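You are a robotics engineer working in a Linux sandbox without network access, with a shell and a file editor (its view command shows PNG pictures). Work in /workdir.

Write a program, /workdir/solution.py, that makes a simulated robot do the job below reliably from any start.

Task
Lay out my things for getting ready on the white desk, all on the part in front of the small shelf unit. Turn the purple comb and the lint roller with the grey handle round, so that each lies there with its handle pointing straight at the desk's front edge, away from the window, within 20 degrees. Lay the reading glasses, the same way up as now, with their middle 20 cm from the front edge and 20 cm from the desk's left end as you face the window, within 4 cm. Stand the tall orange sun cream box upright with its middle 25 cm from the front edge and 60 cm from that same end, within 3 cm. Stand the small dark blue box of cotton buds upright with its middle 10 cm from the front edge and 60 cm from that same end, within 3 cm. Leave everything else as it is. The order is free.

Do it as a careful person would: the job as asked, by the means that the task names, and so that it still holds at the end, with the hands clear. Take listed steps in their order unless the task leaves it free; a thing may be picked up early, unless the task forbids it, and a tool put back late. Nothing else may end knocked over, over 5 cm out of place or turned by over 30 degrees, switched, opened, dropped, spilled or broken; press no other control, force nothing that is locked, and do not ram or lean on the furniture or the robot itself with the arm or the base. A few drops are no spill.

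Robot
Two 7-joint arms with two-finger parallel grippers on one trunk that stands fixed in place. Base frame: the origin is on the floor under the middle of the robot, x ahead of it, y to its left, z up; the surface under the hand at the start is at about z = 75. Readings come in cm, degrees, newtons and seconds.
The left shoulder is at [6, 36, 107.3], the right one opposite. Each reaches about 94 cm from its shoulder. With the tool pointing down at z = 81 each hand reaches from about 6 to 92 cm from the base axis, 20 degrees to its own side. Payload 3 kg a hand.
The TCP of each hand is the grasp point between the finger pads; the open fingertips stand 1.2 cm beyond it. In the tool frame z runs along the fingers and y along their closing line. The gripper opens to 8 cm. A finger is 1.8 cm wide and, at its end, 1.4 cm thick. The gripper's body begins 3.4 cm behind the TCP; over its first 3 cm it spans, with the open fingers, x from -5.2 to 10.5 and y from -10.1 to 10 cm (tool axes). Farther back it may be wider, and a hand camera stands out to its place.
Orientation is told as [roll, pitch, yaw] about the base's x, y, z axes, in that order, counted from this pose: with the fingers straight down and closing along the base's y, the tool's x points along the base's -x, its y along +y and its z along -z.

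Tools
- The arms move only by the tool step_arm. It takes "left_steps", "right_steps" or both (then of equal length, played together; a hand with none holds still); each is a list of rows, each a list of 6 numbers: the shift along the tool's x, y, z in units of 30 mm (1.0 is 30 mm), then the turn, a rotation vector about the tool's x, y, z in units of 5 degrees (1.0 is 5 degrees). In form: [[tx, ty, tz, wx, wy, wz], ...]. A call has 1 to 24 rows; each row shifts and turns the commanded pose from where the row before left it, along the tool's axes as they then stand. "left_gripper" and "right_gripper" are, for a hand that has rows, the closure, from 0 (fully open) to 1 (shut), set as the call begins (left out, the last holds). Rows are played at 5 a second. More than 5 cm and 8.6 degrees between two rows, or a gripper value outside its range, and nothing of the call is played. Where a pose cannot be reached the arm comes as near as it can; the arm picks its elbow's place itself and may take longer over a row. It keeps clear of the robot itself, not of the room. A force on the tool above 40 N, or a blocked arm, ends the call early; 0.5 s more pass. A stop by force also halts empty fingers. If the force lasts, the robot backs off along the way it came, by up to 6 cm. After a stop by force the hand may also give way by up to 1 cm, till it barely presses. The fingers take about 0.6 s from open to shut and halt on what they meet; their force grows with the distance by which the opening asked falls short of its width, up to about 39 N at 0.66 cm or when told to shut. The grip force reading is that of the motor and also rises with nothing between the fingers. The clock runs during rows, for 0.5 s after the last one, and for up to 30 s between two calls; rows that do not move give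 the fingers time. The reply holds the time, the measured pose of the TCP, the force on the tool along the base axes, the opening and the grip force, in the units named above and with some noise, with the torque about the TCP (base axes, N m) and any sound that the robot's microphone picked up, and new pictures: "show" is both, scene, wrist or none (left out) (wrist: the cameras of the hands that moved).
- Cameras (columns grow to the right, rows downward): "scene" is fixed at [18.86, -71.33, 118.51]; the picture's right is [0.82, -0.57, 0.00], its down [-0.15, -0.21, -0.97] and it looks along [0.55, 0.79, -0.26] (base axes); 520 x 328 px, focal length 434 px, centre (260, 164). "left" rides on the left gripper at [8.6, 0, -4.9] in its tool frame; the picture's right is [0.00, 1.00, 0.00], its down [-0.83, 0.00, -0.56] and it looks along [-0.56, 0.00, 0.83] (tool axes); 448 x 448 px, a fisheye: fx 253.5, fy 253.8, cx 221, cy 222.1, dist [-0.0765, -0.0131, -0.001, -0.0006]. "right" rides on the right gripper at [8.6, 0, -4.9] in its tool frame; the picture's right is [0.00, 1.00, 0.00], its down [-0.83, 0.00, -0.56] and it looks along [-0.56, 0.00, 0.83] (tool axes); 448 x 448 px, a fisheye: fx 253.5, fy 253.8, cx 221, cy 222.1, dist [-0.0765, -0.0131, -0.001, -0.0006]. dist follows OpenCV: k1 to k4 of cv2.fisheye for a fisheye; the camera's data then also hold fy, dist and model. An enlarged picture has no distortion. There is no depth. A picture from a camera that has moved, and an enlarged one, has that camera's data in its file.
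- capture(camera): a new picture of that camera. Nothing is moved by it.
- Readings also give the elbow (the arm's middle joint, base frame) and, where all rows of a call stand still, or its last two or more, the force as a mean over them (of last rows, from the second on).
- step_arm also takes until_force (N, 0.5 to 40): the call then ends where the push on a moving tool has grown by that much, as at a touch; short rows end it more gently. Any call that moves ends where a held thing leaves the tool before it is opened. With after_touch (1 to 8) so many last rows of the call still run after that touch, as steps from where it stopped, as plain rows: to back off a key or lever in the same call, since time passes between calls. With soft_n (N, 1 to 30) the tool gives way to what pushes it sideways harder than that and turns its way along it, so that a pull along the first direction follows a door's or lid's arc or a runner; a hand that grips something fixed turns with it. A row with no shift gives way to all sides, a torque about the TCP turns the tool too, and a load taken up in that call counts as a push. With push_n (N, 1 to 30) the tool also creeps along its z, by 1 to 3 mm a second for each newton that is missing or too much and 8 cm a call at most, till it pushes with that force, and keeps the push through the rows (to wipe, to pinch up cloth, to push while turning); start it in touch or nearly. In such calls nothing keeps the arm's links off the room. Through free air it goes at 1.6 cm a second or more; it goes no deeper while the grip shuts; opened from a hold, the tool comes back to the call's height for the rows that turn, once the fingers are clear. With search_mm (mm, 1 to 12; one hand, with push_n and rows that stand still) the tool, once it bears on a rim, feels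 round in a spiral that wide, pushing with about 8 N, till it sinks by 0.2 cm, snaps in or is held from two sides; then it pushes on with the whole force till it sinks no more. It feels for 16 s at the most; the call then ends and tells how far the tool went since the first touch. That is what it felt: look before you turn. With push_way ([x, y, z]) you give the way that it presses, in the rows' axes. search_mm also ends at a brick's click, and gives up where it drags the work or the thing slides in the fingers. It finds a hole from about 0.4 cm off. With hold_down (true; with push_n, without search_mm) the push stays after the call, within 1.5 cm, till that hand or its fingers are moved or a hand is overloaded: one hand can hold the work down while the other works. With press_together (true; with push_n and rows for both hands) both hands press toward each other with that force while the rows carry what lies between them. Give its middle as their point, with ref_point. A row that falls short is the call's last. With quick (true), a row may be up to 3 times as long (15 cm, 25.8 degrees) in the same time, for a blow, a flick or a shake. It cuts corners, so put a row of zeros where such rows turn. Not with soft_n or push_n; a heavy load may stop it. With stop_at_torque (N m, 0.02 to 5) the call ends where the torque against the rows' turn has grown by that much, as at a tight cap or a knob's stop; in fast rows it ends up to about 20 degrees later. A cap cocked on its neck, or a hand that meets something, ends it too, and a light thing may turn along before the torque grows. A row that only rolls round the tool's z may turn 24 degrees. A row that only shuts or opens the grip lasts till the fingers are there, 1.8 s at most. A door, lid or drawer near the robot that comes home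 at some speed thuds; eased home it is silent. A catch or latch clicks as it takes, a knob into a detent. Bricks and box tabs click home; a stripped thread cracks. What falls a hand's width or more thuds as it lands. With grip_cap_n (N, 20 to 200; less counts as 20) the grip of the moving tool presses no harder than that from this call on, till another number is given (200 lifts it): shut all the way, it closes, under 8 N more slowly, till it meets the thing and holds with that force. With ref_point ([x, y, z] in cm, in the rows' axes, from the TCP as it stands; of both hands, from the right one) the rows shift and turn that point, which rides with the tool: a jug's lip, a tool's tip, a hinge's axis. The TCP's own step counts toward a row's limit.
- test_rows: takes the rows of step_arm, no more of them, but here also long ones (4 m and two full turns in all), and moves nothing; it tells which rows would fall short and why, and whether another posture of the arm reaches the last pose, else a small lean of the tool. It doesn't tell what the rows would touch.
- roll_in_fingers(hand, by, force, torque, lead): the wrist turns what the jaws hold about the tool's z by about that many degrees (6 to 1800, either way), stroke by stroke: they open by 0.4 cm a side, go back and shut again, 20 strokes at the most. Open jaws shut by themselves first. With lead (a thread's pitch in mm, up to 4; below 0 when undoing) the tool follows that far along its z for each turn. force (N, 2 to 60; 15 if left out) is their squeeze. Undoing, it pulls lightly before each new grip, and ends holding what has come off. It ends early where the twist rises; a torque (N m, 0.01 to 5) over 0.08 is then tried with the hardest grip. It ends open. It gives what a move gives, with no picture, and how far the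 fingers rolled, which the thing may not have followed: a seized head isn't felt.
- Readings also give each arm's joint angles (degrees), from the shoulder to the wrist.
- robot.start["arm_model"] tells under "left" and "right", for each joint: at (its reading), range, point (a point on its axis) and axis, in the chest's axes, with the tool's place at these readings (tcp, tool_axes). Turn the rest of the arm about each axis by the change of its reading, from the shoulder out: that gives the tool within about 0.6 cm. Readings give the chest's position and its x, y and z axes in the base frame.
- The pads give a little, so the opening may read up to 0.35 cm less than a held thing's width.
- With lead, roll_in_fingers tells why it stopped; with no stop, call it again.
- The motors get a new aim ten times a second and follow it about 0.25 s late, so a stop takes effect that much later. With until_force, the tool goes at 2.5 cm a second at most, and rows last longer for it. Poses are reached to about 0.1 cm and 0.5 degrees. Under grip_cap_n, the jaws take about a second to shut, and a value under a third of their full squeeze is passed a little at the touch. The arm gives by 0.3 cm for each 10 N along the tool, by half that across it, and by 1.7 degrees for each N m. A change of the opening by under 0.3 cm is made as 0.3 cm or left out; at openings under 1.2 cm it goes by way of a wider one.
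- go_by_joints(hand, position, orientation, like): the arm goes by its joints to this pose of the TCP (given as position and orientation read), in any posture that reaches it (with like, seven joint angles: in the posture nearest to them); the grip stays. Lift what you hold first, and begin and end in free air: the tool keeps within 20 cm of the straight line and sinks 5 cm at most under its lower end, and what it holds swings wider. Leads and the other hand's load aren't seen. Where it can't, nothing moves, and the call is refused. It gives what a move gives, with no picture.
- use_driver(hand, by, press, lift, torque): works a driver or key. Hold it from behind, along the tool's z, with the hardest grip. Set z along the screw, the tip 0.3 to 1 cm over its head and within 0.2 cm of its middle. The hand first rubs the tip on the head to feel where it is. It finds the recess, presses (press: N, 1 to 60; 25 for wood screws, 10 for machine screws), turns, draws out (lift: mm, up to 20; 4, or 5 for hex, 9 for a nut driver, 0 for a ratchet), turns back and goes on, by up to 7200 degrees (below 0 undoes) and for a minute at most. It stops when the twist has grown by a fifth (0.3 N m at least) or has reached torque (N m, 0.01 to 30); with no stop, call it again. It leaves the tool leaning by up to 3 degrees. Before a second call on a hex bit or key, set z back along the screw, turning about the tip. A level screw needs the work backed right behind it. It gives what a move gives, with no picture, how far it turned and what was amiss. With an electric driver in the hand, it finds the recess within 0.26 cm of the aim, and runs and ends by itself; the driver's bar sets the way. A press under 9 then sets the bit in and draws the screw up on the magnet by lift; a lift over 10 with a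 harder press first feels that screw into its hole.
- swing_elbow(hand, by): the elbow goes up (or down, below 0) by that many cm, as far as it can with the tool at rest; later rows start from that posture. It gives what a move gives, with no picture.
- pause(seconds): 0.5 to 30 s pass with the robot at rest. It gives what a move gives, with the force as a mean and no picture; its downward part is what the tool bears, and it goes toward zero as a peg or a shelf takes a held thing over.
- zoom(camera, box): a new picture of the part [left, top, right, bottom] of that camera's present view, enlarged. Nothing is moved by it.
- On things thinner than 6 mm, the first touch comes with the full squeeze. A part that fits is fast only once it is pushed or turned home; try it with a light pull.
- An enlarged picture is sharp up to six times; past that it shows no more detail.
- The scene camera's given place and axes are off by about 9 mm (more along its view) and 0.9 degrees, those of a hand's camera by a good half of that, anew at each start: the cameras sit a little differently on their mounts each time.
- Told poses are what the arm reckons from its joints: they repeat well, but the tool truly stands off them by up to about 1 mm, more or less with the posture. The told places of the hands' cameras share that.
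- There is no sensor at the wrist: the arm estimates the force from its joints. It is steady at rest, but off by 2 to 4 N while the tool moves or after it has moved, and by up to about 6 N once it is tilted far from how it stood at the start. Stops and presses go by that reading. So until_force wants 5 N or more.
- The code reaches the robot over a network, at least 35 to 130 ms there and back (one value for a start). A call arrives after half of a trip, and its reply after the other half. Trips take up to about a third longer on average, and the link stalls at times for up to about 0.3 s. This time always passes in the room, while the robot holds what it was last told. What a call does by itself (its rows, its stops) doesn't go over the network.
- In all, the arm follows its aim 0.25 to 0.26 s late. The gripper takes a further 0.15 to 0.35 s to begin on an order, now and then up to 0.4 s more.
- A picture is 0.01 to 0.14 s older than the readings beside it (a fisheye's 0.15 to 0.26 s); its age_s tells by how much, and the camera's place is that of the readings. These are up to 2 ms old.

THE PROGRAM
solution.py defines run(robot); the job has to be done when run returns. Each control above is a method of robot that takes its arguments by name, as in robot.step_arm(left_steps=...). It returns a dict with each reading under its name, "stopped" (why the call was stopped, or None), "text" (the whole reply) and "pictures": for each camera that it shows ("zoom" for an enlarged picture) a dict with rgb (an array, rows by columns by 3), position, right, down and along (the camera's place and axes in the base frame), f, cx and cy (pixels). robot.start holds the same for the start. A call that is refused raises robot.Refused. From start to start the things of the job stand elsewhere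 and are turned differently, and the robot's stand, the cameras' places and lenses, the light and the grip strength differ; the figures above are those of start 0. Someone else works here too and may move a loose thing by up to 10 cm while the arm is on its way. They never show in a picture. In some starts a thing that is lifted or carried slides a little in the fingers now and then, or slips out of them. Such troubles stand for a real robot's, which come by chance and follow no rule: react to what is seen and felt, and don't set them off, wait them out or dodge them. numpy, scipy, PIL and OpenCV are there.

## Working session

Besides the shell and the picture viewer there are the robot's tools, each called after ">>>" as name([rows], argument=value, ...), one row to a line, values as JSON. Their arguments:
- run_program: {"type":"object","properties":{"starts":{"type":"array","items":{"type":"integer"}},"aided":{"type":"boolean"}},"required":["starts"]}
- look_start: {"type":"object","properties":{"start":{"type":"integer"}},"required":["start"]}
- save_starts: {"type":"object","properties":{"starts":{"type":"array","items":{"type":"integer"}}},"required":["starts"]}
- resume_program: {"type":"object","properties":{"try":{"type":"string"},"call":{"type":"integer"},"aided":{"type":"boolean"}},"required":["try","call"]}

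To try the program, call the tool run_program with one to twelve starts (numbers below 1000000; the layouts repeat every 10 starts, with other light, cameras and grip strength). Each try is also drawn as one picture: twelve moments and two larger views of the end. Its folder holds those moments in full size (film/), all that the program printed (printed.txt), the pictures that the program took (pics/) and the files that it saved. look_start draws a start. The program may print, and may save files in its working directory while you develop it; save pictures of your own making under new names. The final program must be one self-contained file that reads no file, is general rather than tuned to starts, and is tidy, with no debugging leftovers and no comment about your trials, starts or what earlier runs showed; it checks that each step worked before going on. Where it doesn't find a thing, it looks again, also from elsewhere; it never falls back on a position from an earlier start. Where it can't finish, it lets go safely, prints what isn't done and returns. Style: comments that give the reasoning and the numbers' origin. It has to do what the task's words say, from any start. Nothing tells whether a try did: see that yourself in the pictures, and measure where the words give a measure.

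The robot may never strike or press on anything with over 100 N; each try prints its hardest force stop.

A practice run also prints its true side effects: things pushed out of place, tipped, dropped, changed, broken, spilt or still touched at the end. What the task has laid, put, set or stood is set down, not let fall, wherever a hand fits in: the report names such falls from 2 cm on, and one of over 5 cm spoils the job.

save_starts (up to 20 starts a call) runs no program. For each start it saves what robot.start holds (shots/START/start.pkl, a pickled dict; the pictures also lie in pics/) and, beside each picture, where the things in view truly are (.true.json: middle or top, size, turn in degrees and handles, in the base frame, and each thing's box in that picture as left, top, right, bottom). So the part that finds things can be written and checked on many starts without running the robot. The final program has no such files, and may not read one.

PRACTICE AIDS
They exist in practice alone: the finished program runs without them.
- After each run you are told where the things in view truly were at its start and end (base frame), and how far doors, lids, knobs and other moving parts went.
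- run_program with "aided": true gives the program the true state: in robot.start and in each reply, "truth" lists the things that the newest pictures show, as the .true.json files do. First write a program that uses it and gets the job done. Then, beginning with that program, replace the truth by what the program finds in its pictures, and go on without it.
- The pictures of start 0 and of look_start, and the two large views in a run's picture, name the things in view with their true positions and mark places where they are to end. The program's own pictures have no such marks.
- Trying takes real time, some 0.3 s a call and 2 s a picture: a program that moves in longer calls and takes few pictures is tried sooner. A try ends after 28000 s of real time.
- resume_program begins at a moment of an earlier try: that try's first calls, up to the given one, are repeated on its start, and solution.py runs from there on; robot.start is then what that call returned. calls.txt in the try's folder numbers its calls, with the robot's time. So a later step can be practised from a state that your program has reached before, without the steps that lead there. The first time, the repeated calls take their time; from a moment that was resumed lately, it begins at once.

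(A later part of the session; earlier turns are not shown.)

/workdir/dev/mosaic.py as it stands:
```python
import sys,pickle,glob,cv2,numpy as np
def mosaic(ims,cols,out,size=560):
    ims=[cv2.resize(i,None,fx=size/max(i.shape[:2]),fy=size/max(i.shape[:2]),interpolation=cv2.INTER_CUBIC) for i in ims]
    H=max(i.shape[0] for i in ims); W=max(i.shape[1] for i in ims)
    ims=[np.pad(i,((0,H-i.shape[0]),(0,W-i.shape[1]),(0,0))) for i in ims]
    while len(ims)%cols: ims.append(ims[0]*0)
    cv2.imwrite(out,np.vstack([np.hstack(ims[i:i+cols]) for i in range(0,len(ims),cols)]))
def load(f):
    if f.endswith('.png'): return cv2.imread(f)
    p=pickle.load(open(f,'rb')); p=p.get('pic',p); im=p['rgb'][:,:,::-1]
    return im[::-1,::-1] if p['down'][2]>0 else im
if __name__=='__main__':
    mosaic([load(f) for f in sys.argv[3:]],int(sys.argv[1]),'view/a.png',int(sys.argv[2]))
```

```bash
cd /workdir && cat src/30_room.py src/40_view.py
```

```text
# ----------------------------------------------------------------------------
# The desk and the room round it.  Desk measures: u from the front edge toward
# the window, v from the left end toward the right.
# ----------------------------------------------------------------------------

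DESK_Z = 75.0
DESK_WIDTH = 78.5   # of the front edge, up to the side table; the shelf unit is as wide
SIDE_TABLE = 27.0   # how far the side table juts out beyond that edge
SHELF_FRONT = 31.0  # the shelf unit and what stands on it begin here

# The furniture as blocks (u, v and z spans), triangulated from pictures and rounded outward.
DESK_TOP = [((0, 52), (0, 220), (0, DESK_Z)), ((-SIDE_TABLE, 0), (DESK_WIDTH, 220), (0, DESK_Z))]
SHELF_UNIT = [
    ((SHELF_FRONT + 2, 52), (0, DESK_WIDTH + 1), (DESK_Z, 90)),  # lower level
    ((SHELF_FRONT, 52), (0, DESK_WIDTH + 1), (89, 95)),          # board and tray
    ((SHELF_FRONT - 0.5, 52), (24, 36), (89, 102.5)),            # chest of drawers
    ((34, 52), (0, 23), (95, 105)), ((34, 52), (55, DESK_WIDTH + 1), (95, 105)),  # walls of the bays
    ((35, 52), (36, 55), (95, 100.5)), ((41, 52), (23, 55), (95, 106.5)),         # small things, back row
    ((34, 46), (0, 13), (105, 110)), ((42, 52), (34, 42), (106, 109.5)),          # pens, lotion bottle
]
SURROUNDINGS = [
    ((50, 90), (-60, 220), (0, 250)),      # window
    ((20, 90), (-120, -20), (0, 250)), ((34, 90), (-20, -1), (0, 250)),  # wall left of the desk
    ((15, 52), (95, 220), (DESK_Z, 115)),  # things on the side table
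]


class Desk:
    """The desk's front left corner and the direction of the window, in the base frame."""

    def __init__(self, corner, azimuth):
        self.azimuth = azimuth
        self.frame = pose((corner[0], corner[1], 0), turn(Z, azimuth))
        self.inward, self.rightward = self.frame[:3, 0], -self.frame[:3, 1]

    def at(self, u, v, z=DESK_Z):
        return place(self.frame, np.stack(np.broadcast_arrays(u, np.negative(v), z), -1))

    def measures(self, points):
        """(u, v, z) of base frame points."""
        return place(inverse(self.frame), points) * (1, -1, 1)

    def blocks(self, spans):
        return [(pose(self.at(*np.mean(span, 1)), self.frame[:3, :3]), np.ptp(span, axis=1)) for span in spans]


# The robot's own stand and the columns under its shoulders (base frame).
OWN_STAND = [(pose((0, 0, 37)), (36, 110, 76)), (pose((6, 36, 95)), (20, 20, 42)), (pose((6, -36, 95)), (20, 20, 42))]


class Mover:
    """Moves the arms through free air, clear of the furniture, the things and each other."""

    SAFE_GAP = 2.5

    def __init__(self, arms):
        self.arms, self.desk, self.things = arms, None, []

    def other(self, arm):
        return next(each for each in self.arms if each is not arm)

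    def obstacles(self, but=None, shelf=True):
        if self.desk is None:  # nothing is known yet: keep above the height of any furniture
            return [(pose((120, 0, 55)), (190, 400, 110))]
        spans = DESK_TOP + SURROUNDINGS + (SHELF_UNIT if shelf else [])
        return self.desk.blocks(spans) + [block for thing in self.things if thing is not but
                                          for block in thing.blocks()]

    def gaps(self, arm, joints, but=None, hand=True, other_arm=True):
        """The arm's smallest gap to anything, for each posture."""
        upper, fore, tool = arm.shape(joints)
        outer = np.concatenate([fore, tool], 1)
        gap = np.minimum(clearance(np.concatenate([upper, outer if hand else fore], 1), self.obstacles(but)),
                         clearance(outer, OWN_STAND))
        pairs = [(tool, upper)]
        if other_arm:
            partner = self.other(arm)
            theirs = np.concatenate(partner.shape(partner.joints), 1)
            theirs = theirs[:, theirs[0, :, 3] > 1.5] + (0, 0, 0, 3)  # the large balls, grown to cover the rest
            pairs.append((np.concatenate([upper, outer], 1), theirs))
        for first, second in pairs:
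            distance = np.linalg.norm(first[:, :, None, :3] - second[:, None, :, :3], axis=-1)
            gap = np.minimum(gap, (distance - first[:, :, None, 3] - second[:, None, :, 3]).min((1, 2)))
        return gap

    def route(self, arm, goal, but=None):
        """A free way in joint space: straight, or by way of one or two postures tried at random."""
        start = arm.joints
        need = min(self.SAFE_GAP, self.gaps(arm, np.array([start, goal]), but).min() - 0.3)

        def free(first, second):
            count = 2 + int(np.abs(second - first).max() / 0.05)
            way = np.linspace(first, second, count)
            return all(self.gaps(arm, part, but).min() >= need for part in (way[2::5], way) if len(part))

        if free(start, goal):
            return [goal]
        rng = np.random.default_rng(2)
        from_start, to_goal = [], []
        for spread in (0.2, 0.35, 0.5, 0.7, 0.9):
            vias = start + rng.uniform(0, 1, (60, 1)) * (goal - start) + rng.normal(0, spread, (60, 7))
            vias = vias[arm.spare(vias) > 8]
            vias = vias[self.gaps(arm, vias, but) > need + 2]
            for via in sorted(vias, key=lambda via: np.linalg.norm(via - start) + np.linalg.norm(via - goal))[:20]:
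                first, second = free(start, via), free(via, goal)
                if first and second:
                    return [via, goal]
                from_start += [via] * first
                to_goal += [via] * second
            for first, second in itertools.product(from_start[-5:], to_goal[-5:]):
                if free(first, second):
                    return [first, second, goal]
        return None

    def travel(self, arm, goal, but=None):
        """Take the arm to a posture; the other arm withdraws first if it is in the way."""
        way = self.route(arm, goal, but) if self.gaps(arm, goal, but, hand=False)[0] > 0 else None
        if way is None and not len(self.other(arm).load):
            self.park(self.other(arm))
            way = self.route(arm, goal, but)
        if way is None:
            raise Setback(f"no free way for the {arm.side} arm")
        self.go_along(arm, way)

    @staticmethod
    def go_along(arm, way):
        for posture in way:
            # In hops of up to 70 degrees the robot's own way stays on the one that was checked.
            count = int(np.ceil(np.abs(posture - arm.joints).max() / np.radians(70) - 0.02))
            for part in np.linspace(arm.joints, posture, count + 1)[1:]:
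                arm.hop(part)

    def park(self, arm):
        """Fold the arm back on its own side, the hand above all that stands on the desk."""
        outward = np.sign(arm.shoulder[1])
        target = pose(arm.shoulder + (32, 8 * outward, 16), TOOL_DOWN)
        if apart(arm.tool, target)[0] < 2:
            return
        goal = arm.solve(target, np.radians([-10, -45, 0, 135, 0, 90, -10]), rounds=30)[0][0]
        way = self.route(arm, goal)
        if way is None:
            raise Setback(f"no free way back for the {arm.side} arm")
        self.go_along(arm, way)

    def take_up(self, options, but=None, wait_for=None):
        """Bring a hand to the first of the (arm, tool pose) options that it reaches freely."""
        for arm, target in options:
            if clearance(place_balls(target, hand_balls(arm.opening)), self.obstacles(but)) < self.SAFE_GAP:
                continue
            joints = arm.postures(target, 16)
            if len(joints):
                busy = bool(len(self.other(arm).load))
                joints = joints[(arm.spare(joints) > 6) & (self.gaps(arm, joints, but, other_arm=busy) > 2)]
            if len(joints):
                self.travel(arm, min(joints, key=lambda posture: np.linalg.norm(posture - arm.joints)), but)
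                return arm
        return None


# ----------------------------------------------------------------------------
# Pictures.
# ----------------------------------------------------------------------------

class View:
    """A picture with its camera.  Pixel coordinates are whole at pixel middles."""

    def __init__(self, picture, arm=None):
        self.rgb = np.ascontiguousarray(picture["rgb"])
        axes = np.column_stack([picture["right"], picture["down"], picture["along"]])
        self.frame = pose(picture["position"], Rotation.from_matrix(axes).as_matrix())
        self.focal = np.array([picture["f"], picture.get("fy", picture["f"])])
        self.centre = np.array([picture["cx"], picture["cy"]]) - 0.5
        self.lens = np.asarray(picture["dist"]) if picture.get("model") == "fisheye" else None
        self.free = np.ones(self.rgb.shape[:2], np.uint8)  # where the own hand hides nothing
        if arm is not None:
            if arm.camera_error is not None:
                self.frame = self.frame @ arm.camera_error
            self.tool, self.opening = arm.tool, arm.opening
            self.mask_hand()

    @property
    def origin(self):
        return self.frame[:3, 3]

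    def project(self, points):
        """Pixels of base frame points; far outside the picture for those behind the camera."""
        local = (np.asarray(points, float) - self.origin) @ self.frame[:3, :3]
        across, depth = local[..., :2], local[..., 2:]
        if self.lens is None:
            flat = np.where(depth > 0.1, across / np.maximum(depth, 0.1), 30.0)
        else:
            radius = np.linalg.norm(across, axis=-1, keepdims=True) + 1e-9
            angle = np.arctan2(radius, depth)
            bent = angle * (1 + sum(k * angle ** (2 * i + 2) for i, k in enumerate(self.lens)))
            flat = np.where(angle < 1.2, across * bent / radius, 30.0)
        return flat * self.focal + self.centre

    def rays(self, pixels):
        """Directions in the base frame through pixels."""
        flat = (np.asarray(pixels, float) - self.centre) / self.focal
        if self.lens is not None:
            bent = np.linalg.norm(flat, axis=-1, keepdims=True) + 1e-9
            angle = bent
            for _ in range(8):
                angle = np.minimum(bent / (1 + sum(k * angle ** (2 * i + 2) for i, k in enumerate(self.lens))), 1.4)
            flat = flat * np.tan(angle) / bent
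        return unit(np.concatenate([flat, np.ones_like(flat[..., :1])], -1)) @ self.frame[:3, :3].T

    def mask_hand(self):
        """Strike out the hand's body, its fingers and the fisheye's black corners."""
        rows, columns = self.free.shape
        rays = self.rays(np.stack(np.meshgrid(np.arange(columns), np.arange(rows)), -1))
        in_tool = rays @ self.tool[:3, :3]
        self.free[np.arctan2(-in_tool[..., 0], in_tool[..., 2]) > np.radians(73)] = 0  # the body begins at 77
        if self.lens is not None:
            self.free[rays @ self.frame[:3, 2] < np.cos(np.radians(56))] = 0
        slack = 0.5 if self.lens is not None else 0.25
        for side in (-1, 1):
            inner = self.opening / 2 - slack
            tip = grid((-0.9 - slack, 0.9 + slack), side * np.array([inner, inner + 1.4 + 2 * slack]), (1.2 + slack,))
            root = grid((-1.1 - slack, 1.1 + slack), side * np.array([inner, inner + 2.8 + 2 * slack]), (-2, -3.4))
            outline = self.project(place(self.tool, np.vstack([tip, root])))
            cv2.fillConvexPoly(self.free, cv2.convexHull(outline.round().astype(np.int32)), 0)

    def sees(self, points):
        return lookup(self.free, self.project(points), cv2.INTER_NEAREST) > 0

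    def sample(self, image, points):
        return lookup(image, self.project(points))


def lookup(image, pixels, method=cv2.INTER_LINEAR):
    """An image's values at pixels (..., 2); zero outside."""
    flat = pixels.reshape(-1, 2).astype(np.float32)
    padded = np.zeros((-(-len(flat) // 1024) * 1024, 2), np.float32)  # remap wants a picture-like map
    padded[:len(flat)] = flat
    values = cv2.remap(image, padded.reshape(-1, 1024, 2), None, method)
    return values.reshape((-1,) + image.shape[2:])[:len(flat)].reshape(pixels.shape[:-1] + image.shape[2:])


def tool_looking(camera, target, roll):
    """The tool pose with its camera at a place, looking at a target.

    The fingers lie to the side of the picture that faces `roll`, a direction.
    """
    along = unit(np.asarray(target) - camera)
    right = unit(np.cross(roll, along))
    return pose(camera, np.column_stack([right, np.cross(along, right), along])) @ inverse(CAMERA_MOUNT)
```

```bash
cd /workdir && cat src/60_things.py src/70_plan.py
```

```text
# ----------------------------------------------------------------------------
# The five things: their shapes, how to take them and where they belong.  A
# thing's frame sits in its middle, x along its length, z up as it should stand.
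# ----------------------------------------------------------------------------

@dataclass
class Grasp:
    tool: np.ndarray      # where the fingers shut, in the base frame
    held: np.ndarray      # the tool in the thing's frame, once the pads have squared the thing
    width: float          # of the thing between the pads
    opening: float        # of the fingers on the way in
    standoff: np.ndarray  # from the grasp back to where the hand takes its last look
    cost: float = 0.0
    rise: float = 0.0     # straight up before the thing is free to move sideways
    in_tray: bool = False  # a tight fit worked out by hand, finer than the shelf's rough blocks


class Thing:
    force = 20       # the gentlest grip there is
    spot = None      # (u, v) that the task names
    tolerance = 0.0

    def __init__(self, name, size, desk):
        self.name, self.size, self.desk = name, np.array(size, float), desk
        self.pose = None
        self.done = False

    def blocks(self, at=None):
        at = self.pose if at is None else at
        return [] if at is None else [(at, self.size)]

    def balls(self):
        """The thing as balls in its own frame, for keeping it clear while it is carried."""
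        steps = [np.linspace(-side / 2, side / 2, 2 + int(side / 3)) for side in self.size]
        return balls_at(grid(*steps), 0.0)

    def foot(self, at=None):
        return place(self.pose if at is None else at, corners(self.size))[:, 2].min()

    def on_desk(self):
        return self.foot() < DESK_Z + 1.5

    def upright(self):
        return self.pose[2, 2] > np.cos(np.radians(15))

    def standing(self, u, v, azimuth):
        return pose(self.desk.at(u, v, DESK_Z + self.size[2] / 2), turn(Z, azimuth))

    def miss(self):
        return np.linalg.norm(self.desk.measures(self.pose[:3, 3])[:2] - self.spot)

    def laid_out(self, others):
        # A third of the task's tolerance is left for errors in finding the desk's edges.
        return self.on_desk() and self.upright() and self.miss() < self.tolerance * 2 / 3

    def goals(self, grasp, others):
        """(cost, pose) at the named spot; the heading is free, square to the desk preferred."""
        if self.upright():
            now = heading(self.pose[:3, 0])
            square = self.desk.azimuth + 90 * np.round(wrap(now - self.desk.azimuth) / 90)
        else:
            square = self.desk.azimuth + 90
        swings = (0, 20, -20, 40, -40, 65, -65, 90, -90, 180, 150, -150)
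        return [(abs(swing) / 20 if self.upright() else 0, self.standing(*self.spot, square + swing))
                for swing in swings]


class HandledThing(Thing):
    """Lies on the desk with its handle along +x and is to point that at the front edge."""

    lanes = ()  # v of its places, the best first; they leave the three named spots free

    def aim(self):
        return abs(wrap(heading(self.pose[:3, 0]) - self.desk.azimuth - 180))

    def laid_out(self, others):
        outline = self.desk.measures(place(self.pose, corners(self.size)))
        inside = (outline[:, :2] > 2.5).all() and (outline[:, :2] < (SHELF_FRONT - 1, DESK_WIDTH - 3)).all()
        return self.on_desk() and inside and self.aim() < 12 and self.leaves_room(self.pose, others, -1.5)

    def leaves_room(self, at, others, margin):
        """Whether the hand still gets at the things that are yet to be laid out, and at their spots."""
        wanted = [thing.elbow_room() for thing in others if not thing.done]
        return all(clearance(balls, self.blocks(at)) > margin for balls in wanted if balls is not None)

    def goals(self, grasp, others):
        # u = 16 is the middle of the free strip of desk; 13.5 is for an arm at the end of its reach.
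        places = [(2.0 * rank + extra, self.standing(u, v, self.desk.azimuth + 180))
                  for rank, v in enumerate(self.lanes) for extra, u in ((0, 16.0), (1, 13.8))]
        return [(cost, at) for cost, at in places if self.leaves_room(at, others, 0.8)]

    def grasps_at(self, points, width, opening):
        """From above across the handle; leaning along the handle only where reach calls for it."""
        options = []
        for (rank, point), tilt, flipped in itertools.product(enumerate(points), (0, 12, -12, 22, -22), (0, 1)):
            sag = FINGERTIP * (np.cos(np.radians(tilt)) - 1) + FINGER_WIDTH / 2 * abs(np.sin(np.radians(tilt)))
            held = pose(point + sag * Z, tool_axes(0, tilt, flipped))
            options.append(Grasp(self.pose @ held, held, width, opening, 12 * Z, 2 * rank + abs(tilt) / 2))
        return options


class Comb(HandledThing):
    lanes = (31.0, 29.5, 33.0, 51.5, 69.0, 72.0, 8.0, 37.0, 41.0, 46.0)
    HANDLE_WIDTH = 1.2

    def __init__(self, desk):
        super().__init__("purple comb", (14.0, 2.4, 0.4), desk)
        self.spine_side = 1  # the side of its frame's y on which back and handle run

    def grasps(self):
        # 4 mm thin: the fingertips have to be down on the desk.
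        across = self.spine_side * (self.size[1] - self.HANDLE_WIDTH) / 2
        points = [np.array([along, across, FINGERTIP - self.size[2] / 2 + 0.1]) for along in (2.2, 4.5)]
        return self.grasps_at(points, self.HANDLE_WIDTH, 4.0)

    def elbow_room(self):
        return None if self.pose is None else place_balls(self.grasps()[0].tool, hand_balls(4.0))


class Roller(HandledThing):
    force = 200  # held behind its weight, it needs the full grip
    lanes = (46.0, 48.5, 43.0, 40.0, 37.0, 72.0, 34.0, 6.5)
    ROLL_LENGTH, HANDLE_WIDTH = 10.0, 2.3

    def __init__(self, desk):
        super().__init__("lint roller", (21.7, 5.1, 5.1), desk)

    def blocks(self, at=None):
        at = self.pose if at is None else at
        if at is None:
            return []
        handle = self.size[0] - self.ROLL_LENGTH
        return [(at @ pose((-handle / 2, 0, 0)), (self.ROLL_LENGTH, *self.size[1:])),
                (at @ pose((self.ROLL_LENGTH / 2, 0, 0)), (handle, 2.8, 2.8))]

    def grasps(self):
        # By the handle, close to the roll; 3 mm over the axis keeps the hand's body off the roll.
        options = self.grasps_at([np.array([along, 0, 0.3]) for along in (1.6, 4.0)], self.HANDLE_WIDTH, 5.5)
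        return [grasp for grasp in options if clearance(place_balls(grasp.tool, HAND), self.blocks()) > 0.3]

    def elbow_room(self):
        return None if self.pose is None else place_balls(self.pose @ pose((1.6, 0, 0.3), TOOL_DOWN), hand_balls(5.5))


class Glasses(Thing):
    spot, tolerance = (20.0, 20.0), 4.0

    def __init__(self, desk):
        super().__init__("reading glasses", (13.0, 2.3, 2.9), desk)

    def elbow_room(self):
        return balls_at(self.desk.at(*self.spot), 8.5)

    def grasps(self):
        """From above at the bridge, pinching the front against the folded temples.

        Tilting along the frame gives reach; beyond 33 degrees the hand's body meets the frame.
        """
        options = []
        point = np.array([0, 0, self.size[2] / 2 - 1.0])
        for tilt, way, skew, flipped in itertools.product((0, 12, 20, 26, 32), (0, 180), (0, 12, -12), (0, 1)):
            held = pose(point, tool_axes(way, tilt, flipped))
            tool = self.pose @ pose(point, tool_axes(way + skew, tilt, flipped))
            back = -np.sin(np.radians(tilt)) * 11 * self.pose[:3, :3] @ turn(Z, way) @ X
            if tilt or not (way or skew):
                options.append(Grasp(tool, held, 1.7, 5.0, back + 6 * Z, tilt / 5 + abs(skew) / 2, rise=3.0))
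        return options


class Box(Thing):
    force, tolerance = 30, 3.0

    def __init__(self, name, size, spot, desk):
        super().__init__(name, size, desk)
        self.spot = spot

    def elbow_room(self):
        return balls_at(self.desk.at(*self.spot), self.size[0] / 2 + 3.5)

    def facing(self):
        """0 or 180: the turn that makes the frame's y point toward the window."""
        return 0 if self.pose[:3, 1] @ self.desk.inward > 0 else 180

    def grasps(self):
        if self.on_desk():
            return []
        return self.tray_grasps()


class TallBox(Box):
    def __init__(self, desk):
        super().__init__("orange sun cream box", (4.2, 2.8, 14.2), (25.0, 60.0), desk)

    def tray_grasps(self):
        """By its narrow sides near the top, from the front and above, the camera on top."""
        options = []
        for cost, tilt in ((0, 50), (0.5, 55), (1.5, 60), (3, 65)):
            axes = tool_axes(90, tilt, True)
            held = pose(axes=turn(Z, self.facing())) @ pose((0, -0.3, self.size[2] / 2 - 1.3), axes)
            tool = self.pose @ held
            options.append(Grasp(tool, held, self.size[0], 6.4, -8 * tool[:3, 2], cost, rise=5.2, in_tray=True))
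        return options


class WideBox(Box):
    def __init__(self, desk):
        super().__init__("blue box of cotton buds", (7.2, 2.6, 7.8), (10.0, 60.0), desk)

    def tray_grasps(self):
        """By its narrow sides, level from the front: the chest beside it is taller than the box."""
        front = pose(axes=turn(Z, self.facing()))
        point = (0, -self.size[1] / 2 + 0.1, self.size[2] / 2 - 1.0)
        held = front @ pose(point, tool_axes(90, 86, True))
        tool = self.pose @ front @ pose(point, tool_axes(85, 86, True))
        standoff = -6 * (self.pose @ front)[:3, 1]
        return [Grasp(tool, held, self.size[0], FULL_OPENING, standoff, rise=5.0, in_tray=True)]


# ----------------------------------------------------------------------------
# Choosing an arm, a grasp, a place and the postures in between.
# ----------------------------------------------------------------------------

HOVER = 3.0  # a thing is this far over the desk before it is lowered by touch


@dataclass
class Plan:
    cost: float
    arm: Arm
    grasp: Grasp
    goal: np.ndarray    # the thing's pose at its place
    ready: np.ndarray   # posture at the grasp's standoff
    carry: list         # postures from the lifted thing to the hover over its place


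def lift_way(thing, grasp, desk):
    """Tool poses that free the thing: straight up, and off the shelf toward the front."""
    way = [shifted(grasp.tool, max(grasp.rise, HOVER) * Z)]
    if not thing.on_desk():
        depth = desk.measures(place(thing.pose, corners(thing.size)))[:, 0].max()
        way.append(shifted(way[0], -max(0.0, depth - SHELF_FRONT + 4) * desk.inward))
    return way


def carry_ways(start, lowered):
    """(cost, tool poses) from a lifted grasp to the hover over its place: low ways first."""
    hover = shifted(lowered, HOVER * Z)
    swing = Rotation.from_matrix(hover[:3, :3] @ start[:3, :3].T).as_rotvec(degrees=True)
    for (rank, height), other_way in itertools.product(enumerate((0, 4, 9, 15, 21)), (0, 1)):
        end = shifted(hover, height * Z)
        begin = shifted(start, max(0.0, end[2, 3] - start[2, 3]) * Z)
        marks = [start, begin, end, hover]
        if other_way:  # the wrist may have room only for the longer turn
            if np.linalg.norm(swing) < 100 or abs(swing[2]) < 0.9 * np.linalg.norm(swing):
                continue
            halfway = turn(swing, 0.5) @ turn(Z, 180) @ start[:3, :3]
            marks.insert(2, pose((begin[:3, 3] + end[:3, 3]) / 2, halfway))
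        yield 1.5 * rank + other_way, [step for first, second in zip(marks, marks[1:])
                                       if max(apart(first, second)) > 0.01 for step in between(first, second, 4, 15)]


def retreat_from(tool):
    """Back along the fingers until they are off the thing, then up."""
    back = shifted(tool, -5 * tool[:3, 2])
    return [back, shifted(back, 6 * Z)]


def plan_transfer(mover, thing):
    """The cheapest way to bring a thing to its place, all of it checked for reach and room."""
    others = [each for each in mover.things if each is not thing]
    obstacles = mover.obstacles(thing)

    def room(tools, balls, blocks=obstacles):
        return clearance(place_balls(np.array(tools), balls), blocks).min()

    def strain(arm, way):
        """A cost for coming near joint limits; prohibitive for postures that are not safe."""
        spare = arm.spare(way).min(1)
        gaps = mover.gaps(arm, way[:, ::2].reshape(-1, 7), thing, hand=False, other_arm=False)
        safe = (spare > 4) & (gaps.reshape(len(way), -1).min(1) > 1.0)
        return np.where(safe, np.maximum(0, 18 - spare) ** 2 / 25, np.inf)

    best = Plan(np.inf, None, None, None, None, None)
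    for grasp in sorted(thing.grasps(), key=lambda grasp: grasp.cost):
        if grasp.cost + 3 >= best.cost:  # 3: about the least that travel and posture add
            break
        open_hand = hand_balls(grasp.opening)
        way_in = between(grasp.tool, shifted(grasp.tool, grasp.standoff), 4, 15)
        lifts = [grasp.tool] + lift_way(thing, grasp, mover.desk)
        way_up = [step for first, second in zip(lifts, lifts[1:]) for step in between(first, second, 4, 15)]
        if not grasp.in_tray and room([grasp.tool] + way_in, open_hand) < 0.05:
            continue
        loaded = np.vstack([hand_balls(grasp.width), place_balls(inverse(grasp.held), thing.balls())])
        for arm in mover.arms:
            joints = arm.postures(grasp.tool)
            if not len(joints):
                continue
            coming, comes = arm.follow(joints, way_in)
            rising, rises = arm.follow(joints, way_up)
            pick = strain(arm, np.concatenate([joints[:, None], coming, rising], 1))
            pick += grasp.cost + np.linalg.norm(coming[:, -1] - arm.joints, axis=1) * 0.7
            keep = [i for i in np.argsort(pick) if comes[i] and rises[i] and pick[i] < best.cost][:6]
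            for goal_cost, goal in sorted(thing.goals(grasp, others), key=lambda goal: goal[0]) if keep else ():
                if pick[keep[0]] + goal_cost >= best.cost:
                    break
                lowered = goal @ grasp.held
                leaving = [lowered] + retreat_from(lowered)
                if (room(leaving, open_hand) < 0.05 or room(leaving, HAND) < 0.7
                        or room([goal], thing.balls(), [b for each in others for b in each.blocks()]) < 1.0):
                    continue
                tried = 0
                for way_cost, way in carry_ways(lifts[-1], lowered):
                    if tried == 2 or pick[keep[0]] + goal_cost + way_cost >= best.cost:
                        break
                    if room(way, loaded) < 1.5:
                        continue
                    tried += 1
                    carrying, carries = arm.follow(rising[keep, -1], way, relax=3)
                    ending, ends = arm.follow(carrying[:, -1], leaving)
                    cost = pick[keep] + goal_cost + way_cost + strain(arm, np.concatenate([carrying, ending], 1))
                    cost[~(carries & ends)] = np.inf
                    i = int(np.argmin(cost))
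                    if cost[i] < best.cost:
                        best = Plan(cost[i], arm, grasp, goal, coming[keep[i], -1], list(carrying[i]))
    return best if best.arm else None
```

```bash
cd /workdir && cat src/80_job.py dev/hooks.py dev/lg.py
```

```text
# ----------------------------------------------------------------------------
# The job.
# ----------------------------------------------------------------------------

TOUCH = 6.0  # N; the force estimate is off by up to 4 N while the hand moves


class Job:
    def __init__(self, robot):
        self.link = Link(robot)
        self.arms = [Arm(self.link, side) for side in ("left", "right")]
        self.mover = Mover(self.arms)
        self.desk, self.things = None, []

    # Looking

    def picture(self, arm, subject=None):
        """A picture from the hand at rest; enlarged on the subject's points if there are any."""
        self.link.call("pause", seconds=0.5)  # a picture may be 0.26 s old
        if subject is None:
            return View(self.link.call("capture", camera=arm.side)["pictures"][arm.side], arm)
        whole = View(self.link.robot.start["pictures"][arm.side])
        whole.frame = arm.tool @ CAMERA_MOUNT
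        pixels = np.clip(whole.project(subject), 30, 418)  # the fisheye's rim enlarges badly
        half = np.clip(np.ptp(pixels, axis=0).max() / 2, 40, 170)  # 40: as far as enlarging stays sharp
        middle = np.clip((pixels.min(0) + pixels.max(0)) / 2, 30 + half, 418 - half)
        box = [int(round(edge)) for edge in (*(middle - half), *(middle + half))]
        return View(self.link.call("zoom", camera=arm.side, box=box)["pictures"]["zoom"], arm)

    def nearer_first(self, point):
        return sorted(self.arms, key=lambda arm: np.linalg.norm(arm.shoulder - point))

    def look_from(self, camera, target, arms=None):
        """Bring a hand's camera to a place, looking at a target; gives that arm or None."""
        ahead = unit(unit(target - camera) * (1, 1, 0) + 0.3 * self.desk.inward)
        rolls = [turn(Z, swing) @ ahead + 0.5 * Z for swing in (0, 40, -40)]
        options = [(arm, tool_looking(camera, target, way * roll))
                   for way in (1, -1) for roll in rolls for arm in arms or self.nearer_first(camera)]
        return self.mover.take_up(options)

    def calibrate(self, arm):
        v = 18 if arm.side == "left" else 64
        options = [(arm, pose(self.desk.at(u, v, 92), tool_axes(self.desk.azimuth + swing, 60, True)))
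                   for u in (15, 12) for swing in (0, 20, -20, 40, -40)]
        if self.mover.take_up(options):
            self.picture(arm, place(arm.tool, grid((-1.5, 1.5), (-6, 6), (-1.5, 2))))
        arm.camera_error = np.eye(4)

    def survey(self):
        self.desk = self.mover.desk = find_desk(self)
        self.things = self.mover.things = [Roller(self.desk), Comb(self.desk), Glasses(self.desk),
                                           WideBox(self.desk), TallBox(self.desk)]
        arm = self.look_from(self.desk.at(4, 34, 120), self.desk.at(14, 36))
        view = self.picture(arm)
        for thing in self.things[:2]:
            thing.pose = thing.find([view])

    def locate(self, thing):
        if thing.pose is None or not thing.on_desk():
            arm = self.look_from(self.desk.at(14, 36, 117), self.desk.at(36, 36, 100))
            view = self.picture(arm, self.desk.at(*grid((30, 42), (21, 52), (94, 106)).T))
            for each in self.things[2:]:
                if not each.done:
                    each.pose = each.find([view])
        if thing.pose is None:
            raise Setback("not found")

    def close_look(self, thing, arm):
        view = self.picture(arm, place(thing.pose, corners(thing.size + 5)))
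        return thing.find([view], thing.pose)

    # Handling

    def transfer(self, thing):
        plan = plan_transfer(self.mover, thing)
        if plan is None:
            raise Setback("no way to take it")
        arm, grasp = plan.arm, plan.grasp
        if arm.camera_error is None:
            self.calibrate(arm)
        if abs(arm.opening - grasp.opening) > 0.3:
            arm.fingers(grasp.opening)
        self.mover.travel(arm, plan.ready)
        seen = self.close_look(thing, arm)
        if seen is None:
            thing.pose = None
            raise Setback("it is gone")
        distance, angle = apart(seen, thing.pose)
        tool = seen @ inverse(thing.pose) @ grasp.tool
        thing.pose = seen
        if distance > 1.5 or angle > 10:
            raise Setback("it has moved")
        grasp.tool = tool
        arm.reach(shifted(tool, 0.5 * grasp.standoff))
        self.close_look(thing, arm)
        if isinstance(thing, Comb):
            arm.reach(shifted(tool, 0.5 * Z), 1.0, until_force=10)
            stopped = arm.line(shifted(tool, -0.5 * Z), 0.1, until_force=TOUCH)
            print('touch', stopped, arm.tool[2, 3], arm.reading('wrist_force'))
            arm.line(shifted(arm.tool, 0.1 * Z))
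        else:
            arm.reach(tool, 0.5, until_force=8)
        self.close_look(thing, arm)
        arm.fingers(0, thing.force)
        print('grip', arm.opening, arm.reading('grip_force'), apart(arm.tool, tool))
        if abs(arm.opening - grasp.width) > 0.8:
            raise Setback("missed it")
        arm.load = place_balls(inverse(grasp.held), thing.balls())
        first, *rest = lift_way(thing, grasp, self.desk)
        thing.pose = None
        arm.reach(first, 0.7, until_force=12)
        for target in rest:
            arm.reach(target)
        self.picture(arm, place(arm.tool, arm.load[:, :3]))
        way = plan.carry
        self.mover.go_along(arm, way[2:-1:3] + way[-1:])
        self.picture(arm, place(arm.tool, arm.load[:, :3]))
        lowered = plan.goal @ grasp.held
        if isinstance(thing, Box):
            self.watch(thing, arm, plan)
        arm.reach(shifted(lowered, 0.8 * Z), 0.5, until_force=TOUCH)
        stopped = arm.line(shifted(lowered, -0.6 * Z), 0.1, until_force=TOUCH)
        print('down', stopped, arm.tool[2, 3] - lowered[2, 3], arm.reading('wrist_force'), arm.opening)
        arm.fingers(grasp.opening)
        arm.load = np.zeros((0, 4))
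        thing.pose = plan.goal
        for target in retreat_from(arm.tool):
            arm.reach(target)
        thing.pose = self.close_look(thing, arm)
        thing.done = True

    def watch(self, thing, arm, plan):
        other = self.mover.other(arm)
        target = plan.goal[:3, 3] + HOVER * Z
        side = arm.tool[:3, 1] * np.sign(arm.tool[:3, 1] @ (other.shoulder - target))
        for swing, distance in ((0, 34), (25, 34), (-25, 34), (45, 38), (-45, 38)):
            camera = target + distance * turn(Z, swing) @ side + 14 * Z
            if self.look_from(camera, target, [other]):
                self.picture(other, target + corners(np.full(3, 18)))
                return

    def run(self):
        self.survey()
        for thing in self.things:
            for attempt in range(3):
                try:
                    self.locate(thing)
                    self.transfer(thing)
                    break
                except Setback as setback:
                    print(f"{thing.name}: {setback}")
                    self.recover(thing)
        arm = self.look_from(self.desk.at(4, 34, 120), self.desk.at(14, 36))
        self.picture(arm)

    def recover(self, thing):
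        for arm in self.arms:
            if len(arm.load) or arm.opening < 1:
                print('recover', arm.opening, self.desk.measures(arm.tool[:3, 3]))
                self.picture(arm)
                self.link.call("capture", camera="scene")
                arm.fingers(8)
                arm.load = np.zeros((0, 4))
                for target in retreat_from(arm.tool):
                    arm.line(target)
                arm = self.look_from(self.desk.at(4, 34, 120), self.desk.at(14, 36))
                view = self.picture(arm)
                thing.pose = thing.find([view])


def run(robot):
    Job(robot).run()


# ======================= development hooks =======================
import pickle as _pickle, inspect as _inspect, time as _time
_LOG = []
_TRUTH = {}
_NAMES = {'blue box of cotton buds': 'blue cotton bud box'}
_MAIN = ['lint roller', 'purple comb', 'reading glasses', 'blue cotton bud box', 'orange sun cream box']
_JOB = []
def _note_truth(reply):
    for t in reply.get('truth') or []:
        if not any(w in t['name'] for w in ('roller', 'comb', 'glasses', 'sun cream', 'bud box', 'chest', 'compact', 'tray', 'dark nail', 'pin case', 'hair clip', 'desk top', 'lotion bottle', 'pouch')) or 'jaw' in t['name']: continue
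        key = t['name'] + (' %d' % round(_JOB[0].desk.measures(np.array(t['centre']))[1] / 5) if 'clip' in t['name'] and _JOB and _JOB[0].desk else '')
        old = _TRUTH.get(key)
        if old and 'centre' in t and 'yaw' in t:
            d = np.linalg.norm(np.array(old['centre']) - t['centre'])
            if d > 0.15 or abs(wrap(old['yaw'] - t['yaw'])) > 1.5 or abs(old.get('tilt', 0) - t.get('tilt', 0)) > 1.5:
                m = _JOB[0].desk.measures(np.array(t['centre'])) if _JOB and _JOB[0].desk else t['centre']
                print('   [truth]', key, np.round(m, 1), 'yaw', t['yaw'], 'tilt', t.get('tilt'), 'moved %.1f' % d)
        _TRUTH[key] = t
_call = Link.call
def _logged(self, name, **kw):
    reply = _call(self, name, **kw)
    if reply.get('stopped'): print('   [stop]', name, reply['stopped'].replace('the force on the tool changed by as much as was asked', 'touch').split('; the commanded')[0])
    _note_truth(reply)
    for cam, pic in (reply.get('pictures') or {}).items():
        stack = [f.function for f in _inspect.stack()[1:7]]
        thing = next((f.frame.f_locals['thing'].name for f in _inspect.stack()[1:7] if 'thing' in f.frame.f_locals), None)
        p = dict(pic); p['rgb'] = cv2.imencode('.png', pic['rgb'])[1].tobytes()
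        side = kw.get('camera')
        arm = next((a for a in _JOB[0].arms if a.side == side), None) if _JOB else None
        _LOG.append(dict(pic=p, side=side, stack=stack, thing=thing, truth=reply.get('truth'), error=None if arm is None else arm.camera_error,
                         state={k: v for k, v in self.readings.items() if k not in ('pictures', 'text', 'truth', 'arm_model')}))
    return reply
Link.call = _logged
def _true_pose(name):
    t = _TRUTH.get(_NAMES.get(name, name))
    return None if t is None else pose(t['centre'], turn(Z, t['yaw'] + 180 * (name == 'lint roller')))
def _true_desk(job):
    t = _TRUTH['window desk top']; a = t['yaw'] + 90
    return Desk(np.array(t['top']) - turn(Z, a) @ [16.7, -39, 0], a)
if USE_TRUTH:
    find_desk = _true_desk
    for _c in (Roller, Comb, Glasses, Box, WideBox, TallBox):
        _c.find = lambda self, views, near=None: _true_pose(self.name)
def run(robot):
    np.set_printoptions(precision=2, suppress=True, linewidth=200)
    job = Job(robot); _JOB.append(job)
    _note_truth(robot.start)
    try:
        job.run()
    finally:
        start = dict(robot.start)
        _pickle.dump(dict(start=start, log=_LOG), open('log.pkl', 'wb'))
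        print('cpu %.0f s' % _time.process_time())
import sys,pickle,glob,cv2,numpy as np
sys.path.insert(0,'/workdir/dev')
from mosaic import mosaic
def load(run):
    d=pickle.load(open(glob.glob(f'/workdir/runs/{run}*/log.pkl')[0],'rb'))
    for e in d['log']: e['pic']['rgb']=cv2.imdecode(np.frombuffer(e['pic']['rgb'],np.uint8),1)
    return d
def up(e):
    im=e['pic']['rgb'][:,:,::-1]
    return np.ascontiguousarray(im[::-1,::-1] if e['pic']['down'][2]>0 else im)
if __name__=='__main__':
    d=load(sys.argv[1])
    if len(sys.argv)==2:
        for i,e in enumerate(d['log']): print(i,e['side'],(e['thing'] or '')[:6],'<'.join(e['stack'][1:3]),e['state']['time_s'])
    else:
        mosaic([up(d['log'][int(i)]) for i in sys.argv[4:]],int(sys.argv[2]),'/workdir/view/a.png',int(sys.argv[3]))
```

```bash
cd /workdir && cat runs/005_start0/printed.txt | head -80; ls runs/005_start0 runs/005_start0/film; cat runs/005_start0/calls.txt | cut -c1-200 | sed -n 75,150p; python3 dev/lg.py 005
```

```text
   [truth] pink game counter [36.2 14.8 93.2] yaw -82.0 tilt 10 moved 1.7
   [truth] pink game counter [38.  14.3 95.2] yaw -88.0 tilt 18 moved 2.7
   [truth] yellow game counter [36.7 11.3 94.6] yaw -82.0 tilt 29 moved 2.9
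   [truth] yellow game counter [35.5 14.2 91.9] yaw -89.0 tilt 28 moved 4.1
   [truth] pink game counter [36.4 15.1 94.9] yaw -82.0 tilt 18 moved 1.8
   [truth] yellow game counter [34.9 13.  93. ] yaw -88.0 tilt 21 moved 1.7
   [truth] yellow game counter [36.7 11.3 94.6] yaw -82.0 tilt 29 moved 2.9
   [truth] pink game counter [38.  14.3 95.2] yaw -88.0 tilt 18 moved 1.8
   [truth] pink game counter [36.2 14.8 93.2] yaw -82.0 tilt 10 moved 2.7
   [truth] yellow game counter [35.5 14.2 91.9] yaw -89.0 tilt 28 moved 4.1
   [truth] yellow game counter [34.9 13.  93. ] yaw -88.0 tilt 21 moved 1.7
   [truth] yellow game counter [35.5 14.2 91.9] yaw -89.0 tilt 28 moved 1.7
   [truth] pink game counter [36.4 15.1 94.9] yaw -82.0 tilt 18 moved 1.7
   [truth] yellow game counter [36.7 11.3 94.6] yaw -82.0 tilt 29 moved 4.1
   [truth] blue card case [37.8 18.5 91.6] yaw -88.0 tilt 0 moved 1.1
   [truth] yellow game counter [34.9 13.  93. ] yaw -88.0 tilt 21 moved 2.9
   [truth] yellow game counter [35.5 14.2 91.9] yaw -89.0 tilt 28 moved 1.7
   [truth] pink game counter [36.2 14.8 93.2] yaw -82.0 tilt 10 moved 1.7
   [truth] pink game counter [36.4 15.1 94.9] yaw -82.0 tilt 18 moved 1.7
   [truth] blue card case [37.6 18.5 90.5] yaw -90.0 tilt 0 moved 1.1
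   [truth] yellow game counter [36.7 11.3 94.6] yaw -82.0 tilt 29 moved 4.1
   [truth] blue card case [37.8 18.5 91.6] yaw -88.0 tilt 0 moved 1.1
   [truth] yellow game counter [34.9 13.  93. ] yaw -88.0 tilt 21 moved 2.9
   [truth] yellow game counter [35.5 14.2 91.9] yaw -89.0 tilt 28 moved 1.7
   [truth] pink game counter [35.4 11.9 93.8] yaw -82.0 tilt 21 moved 3.5
   [truth] pink game counter [36.2 14.8 93.2] yaw -82.0 tilt 10 moved 3.1
   [truth] pink game counter [36.4 15.1 94.9] yaw -82.0 tilt 18 moved 1.7
   [truth] purple game counter [36.5 14.5 90.7] yaw -89.0 tilt 0 moved 4.0
   [truth] pink game counter [36.1 11.8 92.4] yaw -83.0 tilt 15 moved 4.2
   [truth] purple game counter [34.9 13.7 94.3] yaw -77.0 tilt 27 moved 4.0
   [truth] yellow game counter [34.9 13.  93. ] yaw -88.0 tilt 21 moved 1.7
   [truth] yellow game counter [35.5 14.2 91.9] yaw -89.0 tilt 28 moved 1.7
   [truth] pink game counter [35.4 11.9 93.8] yaw -82.0 tilt 21 moved 1.6
   [truth] pink game counter [36.2 14.8 93.2] yaw -82.0 tilt 10 moved 3.1
   [truth] pink game counter [36.4 15.1 94.9] yaw -82.0 tilt 18 moved 1.7
   [truth] purple game counter [36.5 14.5 90.7] yaw -89.0 tilt 0 moved 4.0
   [truth] pink game counter [36.1 11.8 92.4] yaw -83.0 tilt 15 moved 4.2
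   [truth] blue card case [37.6 18.5 90.5] yaw -90.0 tilt 0 moved 1.1
   [truth] purple game counter [34.9 13.7 94.3] yaw -77.0 tilt 27 moved 4.0
   [truth] pink game counter [36.4 15.1 94.9] yaw -82.0 tilt 18 moved 4.2
   [truth] pink game counter [36.2 14.8 93.2] yaw -82.0 tilt 10 moved 1.7
grip 2.35 39.1 (np.float64(0.10982563146553832), np.float64(0.41231051330801183))
   [truth] lint roller [11.1 50.6 80.5] yaw 115.0 tilt 0 moved 2.9
   [truth] lint roller [13.2 48.2 80.5] yaw 73.0 tilt 0 moved 3.2
   [truth] lint roller [15.1 46.7 80.5] yaw 30.0 tilt 1 moved 2.4
   [truth] lint roller [16.  46.  80.5] yaw 1.0 tilt 0 moved 1.1
   [truth] lint roller [16.  46.1 78.3] yaw 0.0 tilt 0 moved 2.2
   [stop] step_arm stopped in row 11 (left hand): the force on the tool changed by as much as was asked; the commanded pose now lies on the row's line, as far along as the tool got
   [truth] lint roller [16.  46.  77.6] yaw 0.0 tilt 0 moved 0.7
down stopped in row 11 (left hand): the force on the tool changed by as much as was asked; the commanded pose now lies on the row's line, as far along as the tool got 0.09000000000000341 [-0.5, 0.2, -0.4] 2.35
   [stop] step_arm stopped in row 10 (left hand): the force on the tool changed by as much as was asked; the commanded pose now lies on the row's line, as far along as the tool got
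touch stopped in row 10 (left hand): the force on the tool changed by as much as was asked; the commanded pose now lies on the row's line, as far along as the tool got 76.23 [0.8, -0.8, -1.7]
grip 1.23 14.2 (np.float64(0.03756088524617961), np.float64(0.17315466812086178))
   [truth] purple comb [12.2 31.3 78.2] yaw -35.0 tilt 0 moved 3.0
   [truth] purple comb [13.3 30.  78.2] yaw -78.0 tilt 0 moved 1.8
   [truth] purple comb [14.8 29.7 78.2] yaw -121.0 tilt 0 moved 1.5
   [truth] purple comb [16.  30.6 78.2] yaw -165.0 tilt 0 moved 1.5
   [truth] purple comb [16.1 31.1 78.3] yaw -179.0 tilt 0 moved 0.5
   [truth] purple comb [16.1 31.1 75.9] yaw -180.0 tilt 0 moved 2.3
   [stop] step_arm stopped in row 10 (left hand): the force on the tool changed by as much as was asked; the commanded pose now lies on the row's line, as far along as the tool got
   [truth] purple comb [16.1 31.1 75.2] yaw -179.0 tilt 0 moved 0.7
down stopped in row 10 (left hand): the force on the tool changed by as much as was asked; the commanded pose now lies on the row's line, as far along as the tool got -0.030000000000001137 [1.4, -0.4, -1.4] 1.22
   [truth] pink game counter [36.4 15.1 94.9] yaw -82.0 tilt 18 moved 1.7
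   [truth] pink game counter [38.  14.3 95.2] yaw -88.0 tilt 18 moved 1.8
   [truth] pink game counter [36.4 15.1 94.9] yaw -82.0 tilt 18 moved 1.8
   [truth] pink game counter [38.  14.3 95.2] yaw -88.0 tilt 18 moved 1.8
   [truth] pink game counter [36.4 15.1 94.9] yaw -82.0 tilt 18 moved 1.8
   [truth] pink game counter [38.  14.3 95.2] yaw -88.0 tilt 18 moved 1.8
   [truth] pink game counter [36.4 15.1 94.9] yaw -82.0 tilt 18 moved 1.8
   [truth] pink game counter [38.  14.3 95.2] yaw -88.0 tilt 18 moved 1.8
   [truth] blue card case [37.8 18.5 91.6] yaw -88.0 tilt 0 moved 1.1
   [truth] pink game counter [36.4 15.1 94.9] yaw -82.0 tilt 18 moved 1.8
   [truth] pink game counter [38.  14.3 95.2] yaw -88.0 tilt 18 moved 1.8
   [truth] pink game counter [36.4 15.1 94.9] yaw -82.0 tilt 18 moved 1.8
   [truth] pink game counter [38.  14.3 95.2] yaw -88.0 tilt 18 moved 1.8
   [truth] pink game counter [36.4 15.1 94.9] yaw -82.0 tilt 18 moved 1.8
grip 2.02 19.2 (np.float64(0.09695359714832506), np.float64(0.2690768762144322))
   [truth] reading glasses [ 33.4  28.6 106.8] yaw -60.0 tilt 0 moved 2.9
   [truth] reading glasses [ 22.8  28.7 106.8] yaw -60.0 tilt 0 moved 10.6
   [truth] reading glasses [21.9 25.4 96.6] yaw -56.0 tilt 0 moved 10.8
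runs/005_start0:
calls.txt
film
film.png
log.pkl
pics
printed.txt
solution.py

runs/005_start0/film:
00_0s.png
01_17s.png
02_36s.png
03_55s.png
04_74s.png
05_93s.png
06_104s.png
07_125s.png
08_150s.png
09_177s.png
10_208s.png
11_240s.png
75 102.0 s pause
76 102.2 s zoom
77 103.2 s step_arm
78 104.3 s pause
79 104.5 s zoom
80 106.7 s step_arm
81 107.9 s pause
82 108.0 s zoom
83 110.3 s step_arm
84 112.0 s step_arm
85 114.0 s step_arm
86 115.3 s pause
87 115.5 s zoom
88 116.7 s go_by_joints
89 117.8 s go_by_joints
90 118.8 s go_by_joints
91 119.9 s pause
92 120.1 s zoom
93 121.8 s step_arm
94 124.8 s step_arm
95 126.2 s step_arm
96 127.5 s step_arm
97 128.7 s step_arm
98 129.8 s pause
99 130.0 s zoom
100 132.4 s go_by_joints
101 133.7 s go_by_joints
102 134.9 s pause
103 135.0 s zoom
104 136.4 s step_arm
105 138.4 s go_by_joints
106 140.5 s go_by_joints
107 142.0 s go_by_joints
108 143.1 s pause
109 143.3 s zoom
110 144.4 s step_arm
111 145.5 s pause
112 145.7 s zoom
113 147.8 s step_arm
114 150.2 s go_by_joints
115 152.5 s go_by_joints
116 153.6 s pause
117 153.9 s zoom
118 156.2 s go_by_joints
119 158.2 s go_by_joints
120 159.7 s go_by_joints
121 160.8 s pause
122 161.0 s zoom
123 162.0 s step_arm
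124 163.2 s pause
125 163.3 s zoom
126 165.5 s step_arm
127 167.9 s go_by_joints
128 170.2 s go_by_joints
129 171.3 s pause
130 171.4 s zoom
131 173.7 s go_by_joints
132 175.7 s go_by_joints
133 177.2 s go_by_joints
134 178.3 s pause
135 178.5 s zoom
136 179.6 s step_arm
137 180.7 s pause
138 180.8 s zoom
139 183.0 s step_arm
140 185.4 s go_by_joints
141 187.7 s go_by_joints
142 188.8 s pause
143 188.9 s zoom
144 190.1 s step_arm
145 192.2 s go_by_joints
146 194.3 s go_by_joints
147 196.3 s go_by_joints
148 197.4 s pause
149 197.6 s zoom
150 198.8 s step_arm
0 left  survey<run 3.5
1 left lint r calibrate<transfer 11.2
2 left lint r close_look<transfer 19.8
3 left lint r close_look<transfer 22.5
4 left lint r close_look<transfer 27.2
5 left lint r transfer<run 31.8
6 left lint r transfer<run 38.2
7 left lint r close_look<transfer 47.6
8 left purple close_look<transfer 54.8
9 left purple close_look<transfer 57.6
10 left purple close_look<transfer 65.4
11 left purple transfer<run 70.6
12 left purple transfer<run 78.2
13 left purple close_look<transfer 87.8
14 left readin locate<run 95.7
15 left readin close_look<transfer 102.0
16 left readin close_look<transfer 104.3
17 left readin close_look<transfer 107.9
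18 left readin transfer<run 115.3
19 left readin transfer<run 119.9
20 left readin close_look<transfer 129.8
21 left blue b locate<run 134.9
22 left blue b close_look<transfer 143.1
23 left blue b close_look<transfer 145.5
24 left blue b locate<run 153.6
25 left blue b close_look<transfer 160.8
26 left blue b close_look<transfer 163.2
27 left blue b locate<run 171.3
28 left blue b close_look<transfer 178.3
29 left blue b close_look<transfer 180.7
30 left orange locate<run 188.8
31 left orange close_look<transfer 197.4
32 left orange close_look<transfer 199.9
33 left orange close_look<transfer 203.7
34 left orange transfer<run 211.5
35 left orange transfer<run 216.4
36 right orange watch<transfer 224.0
37 left orange close_look<transfer 234.4
38 left orange run<run 240.0
```

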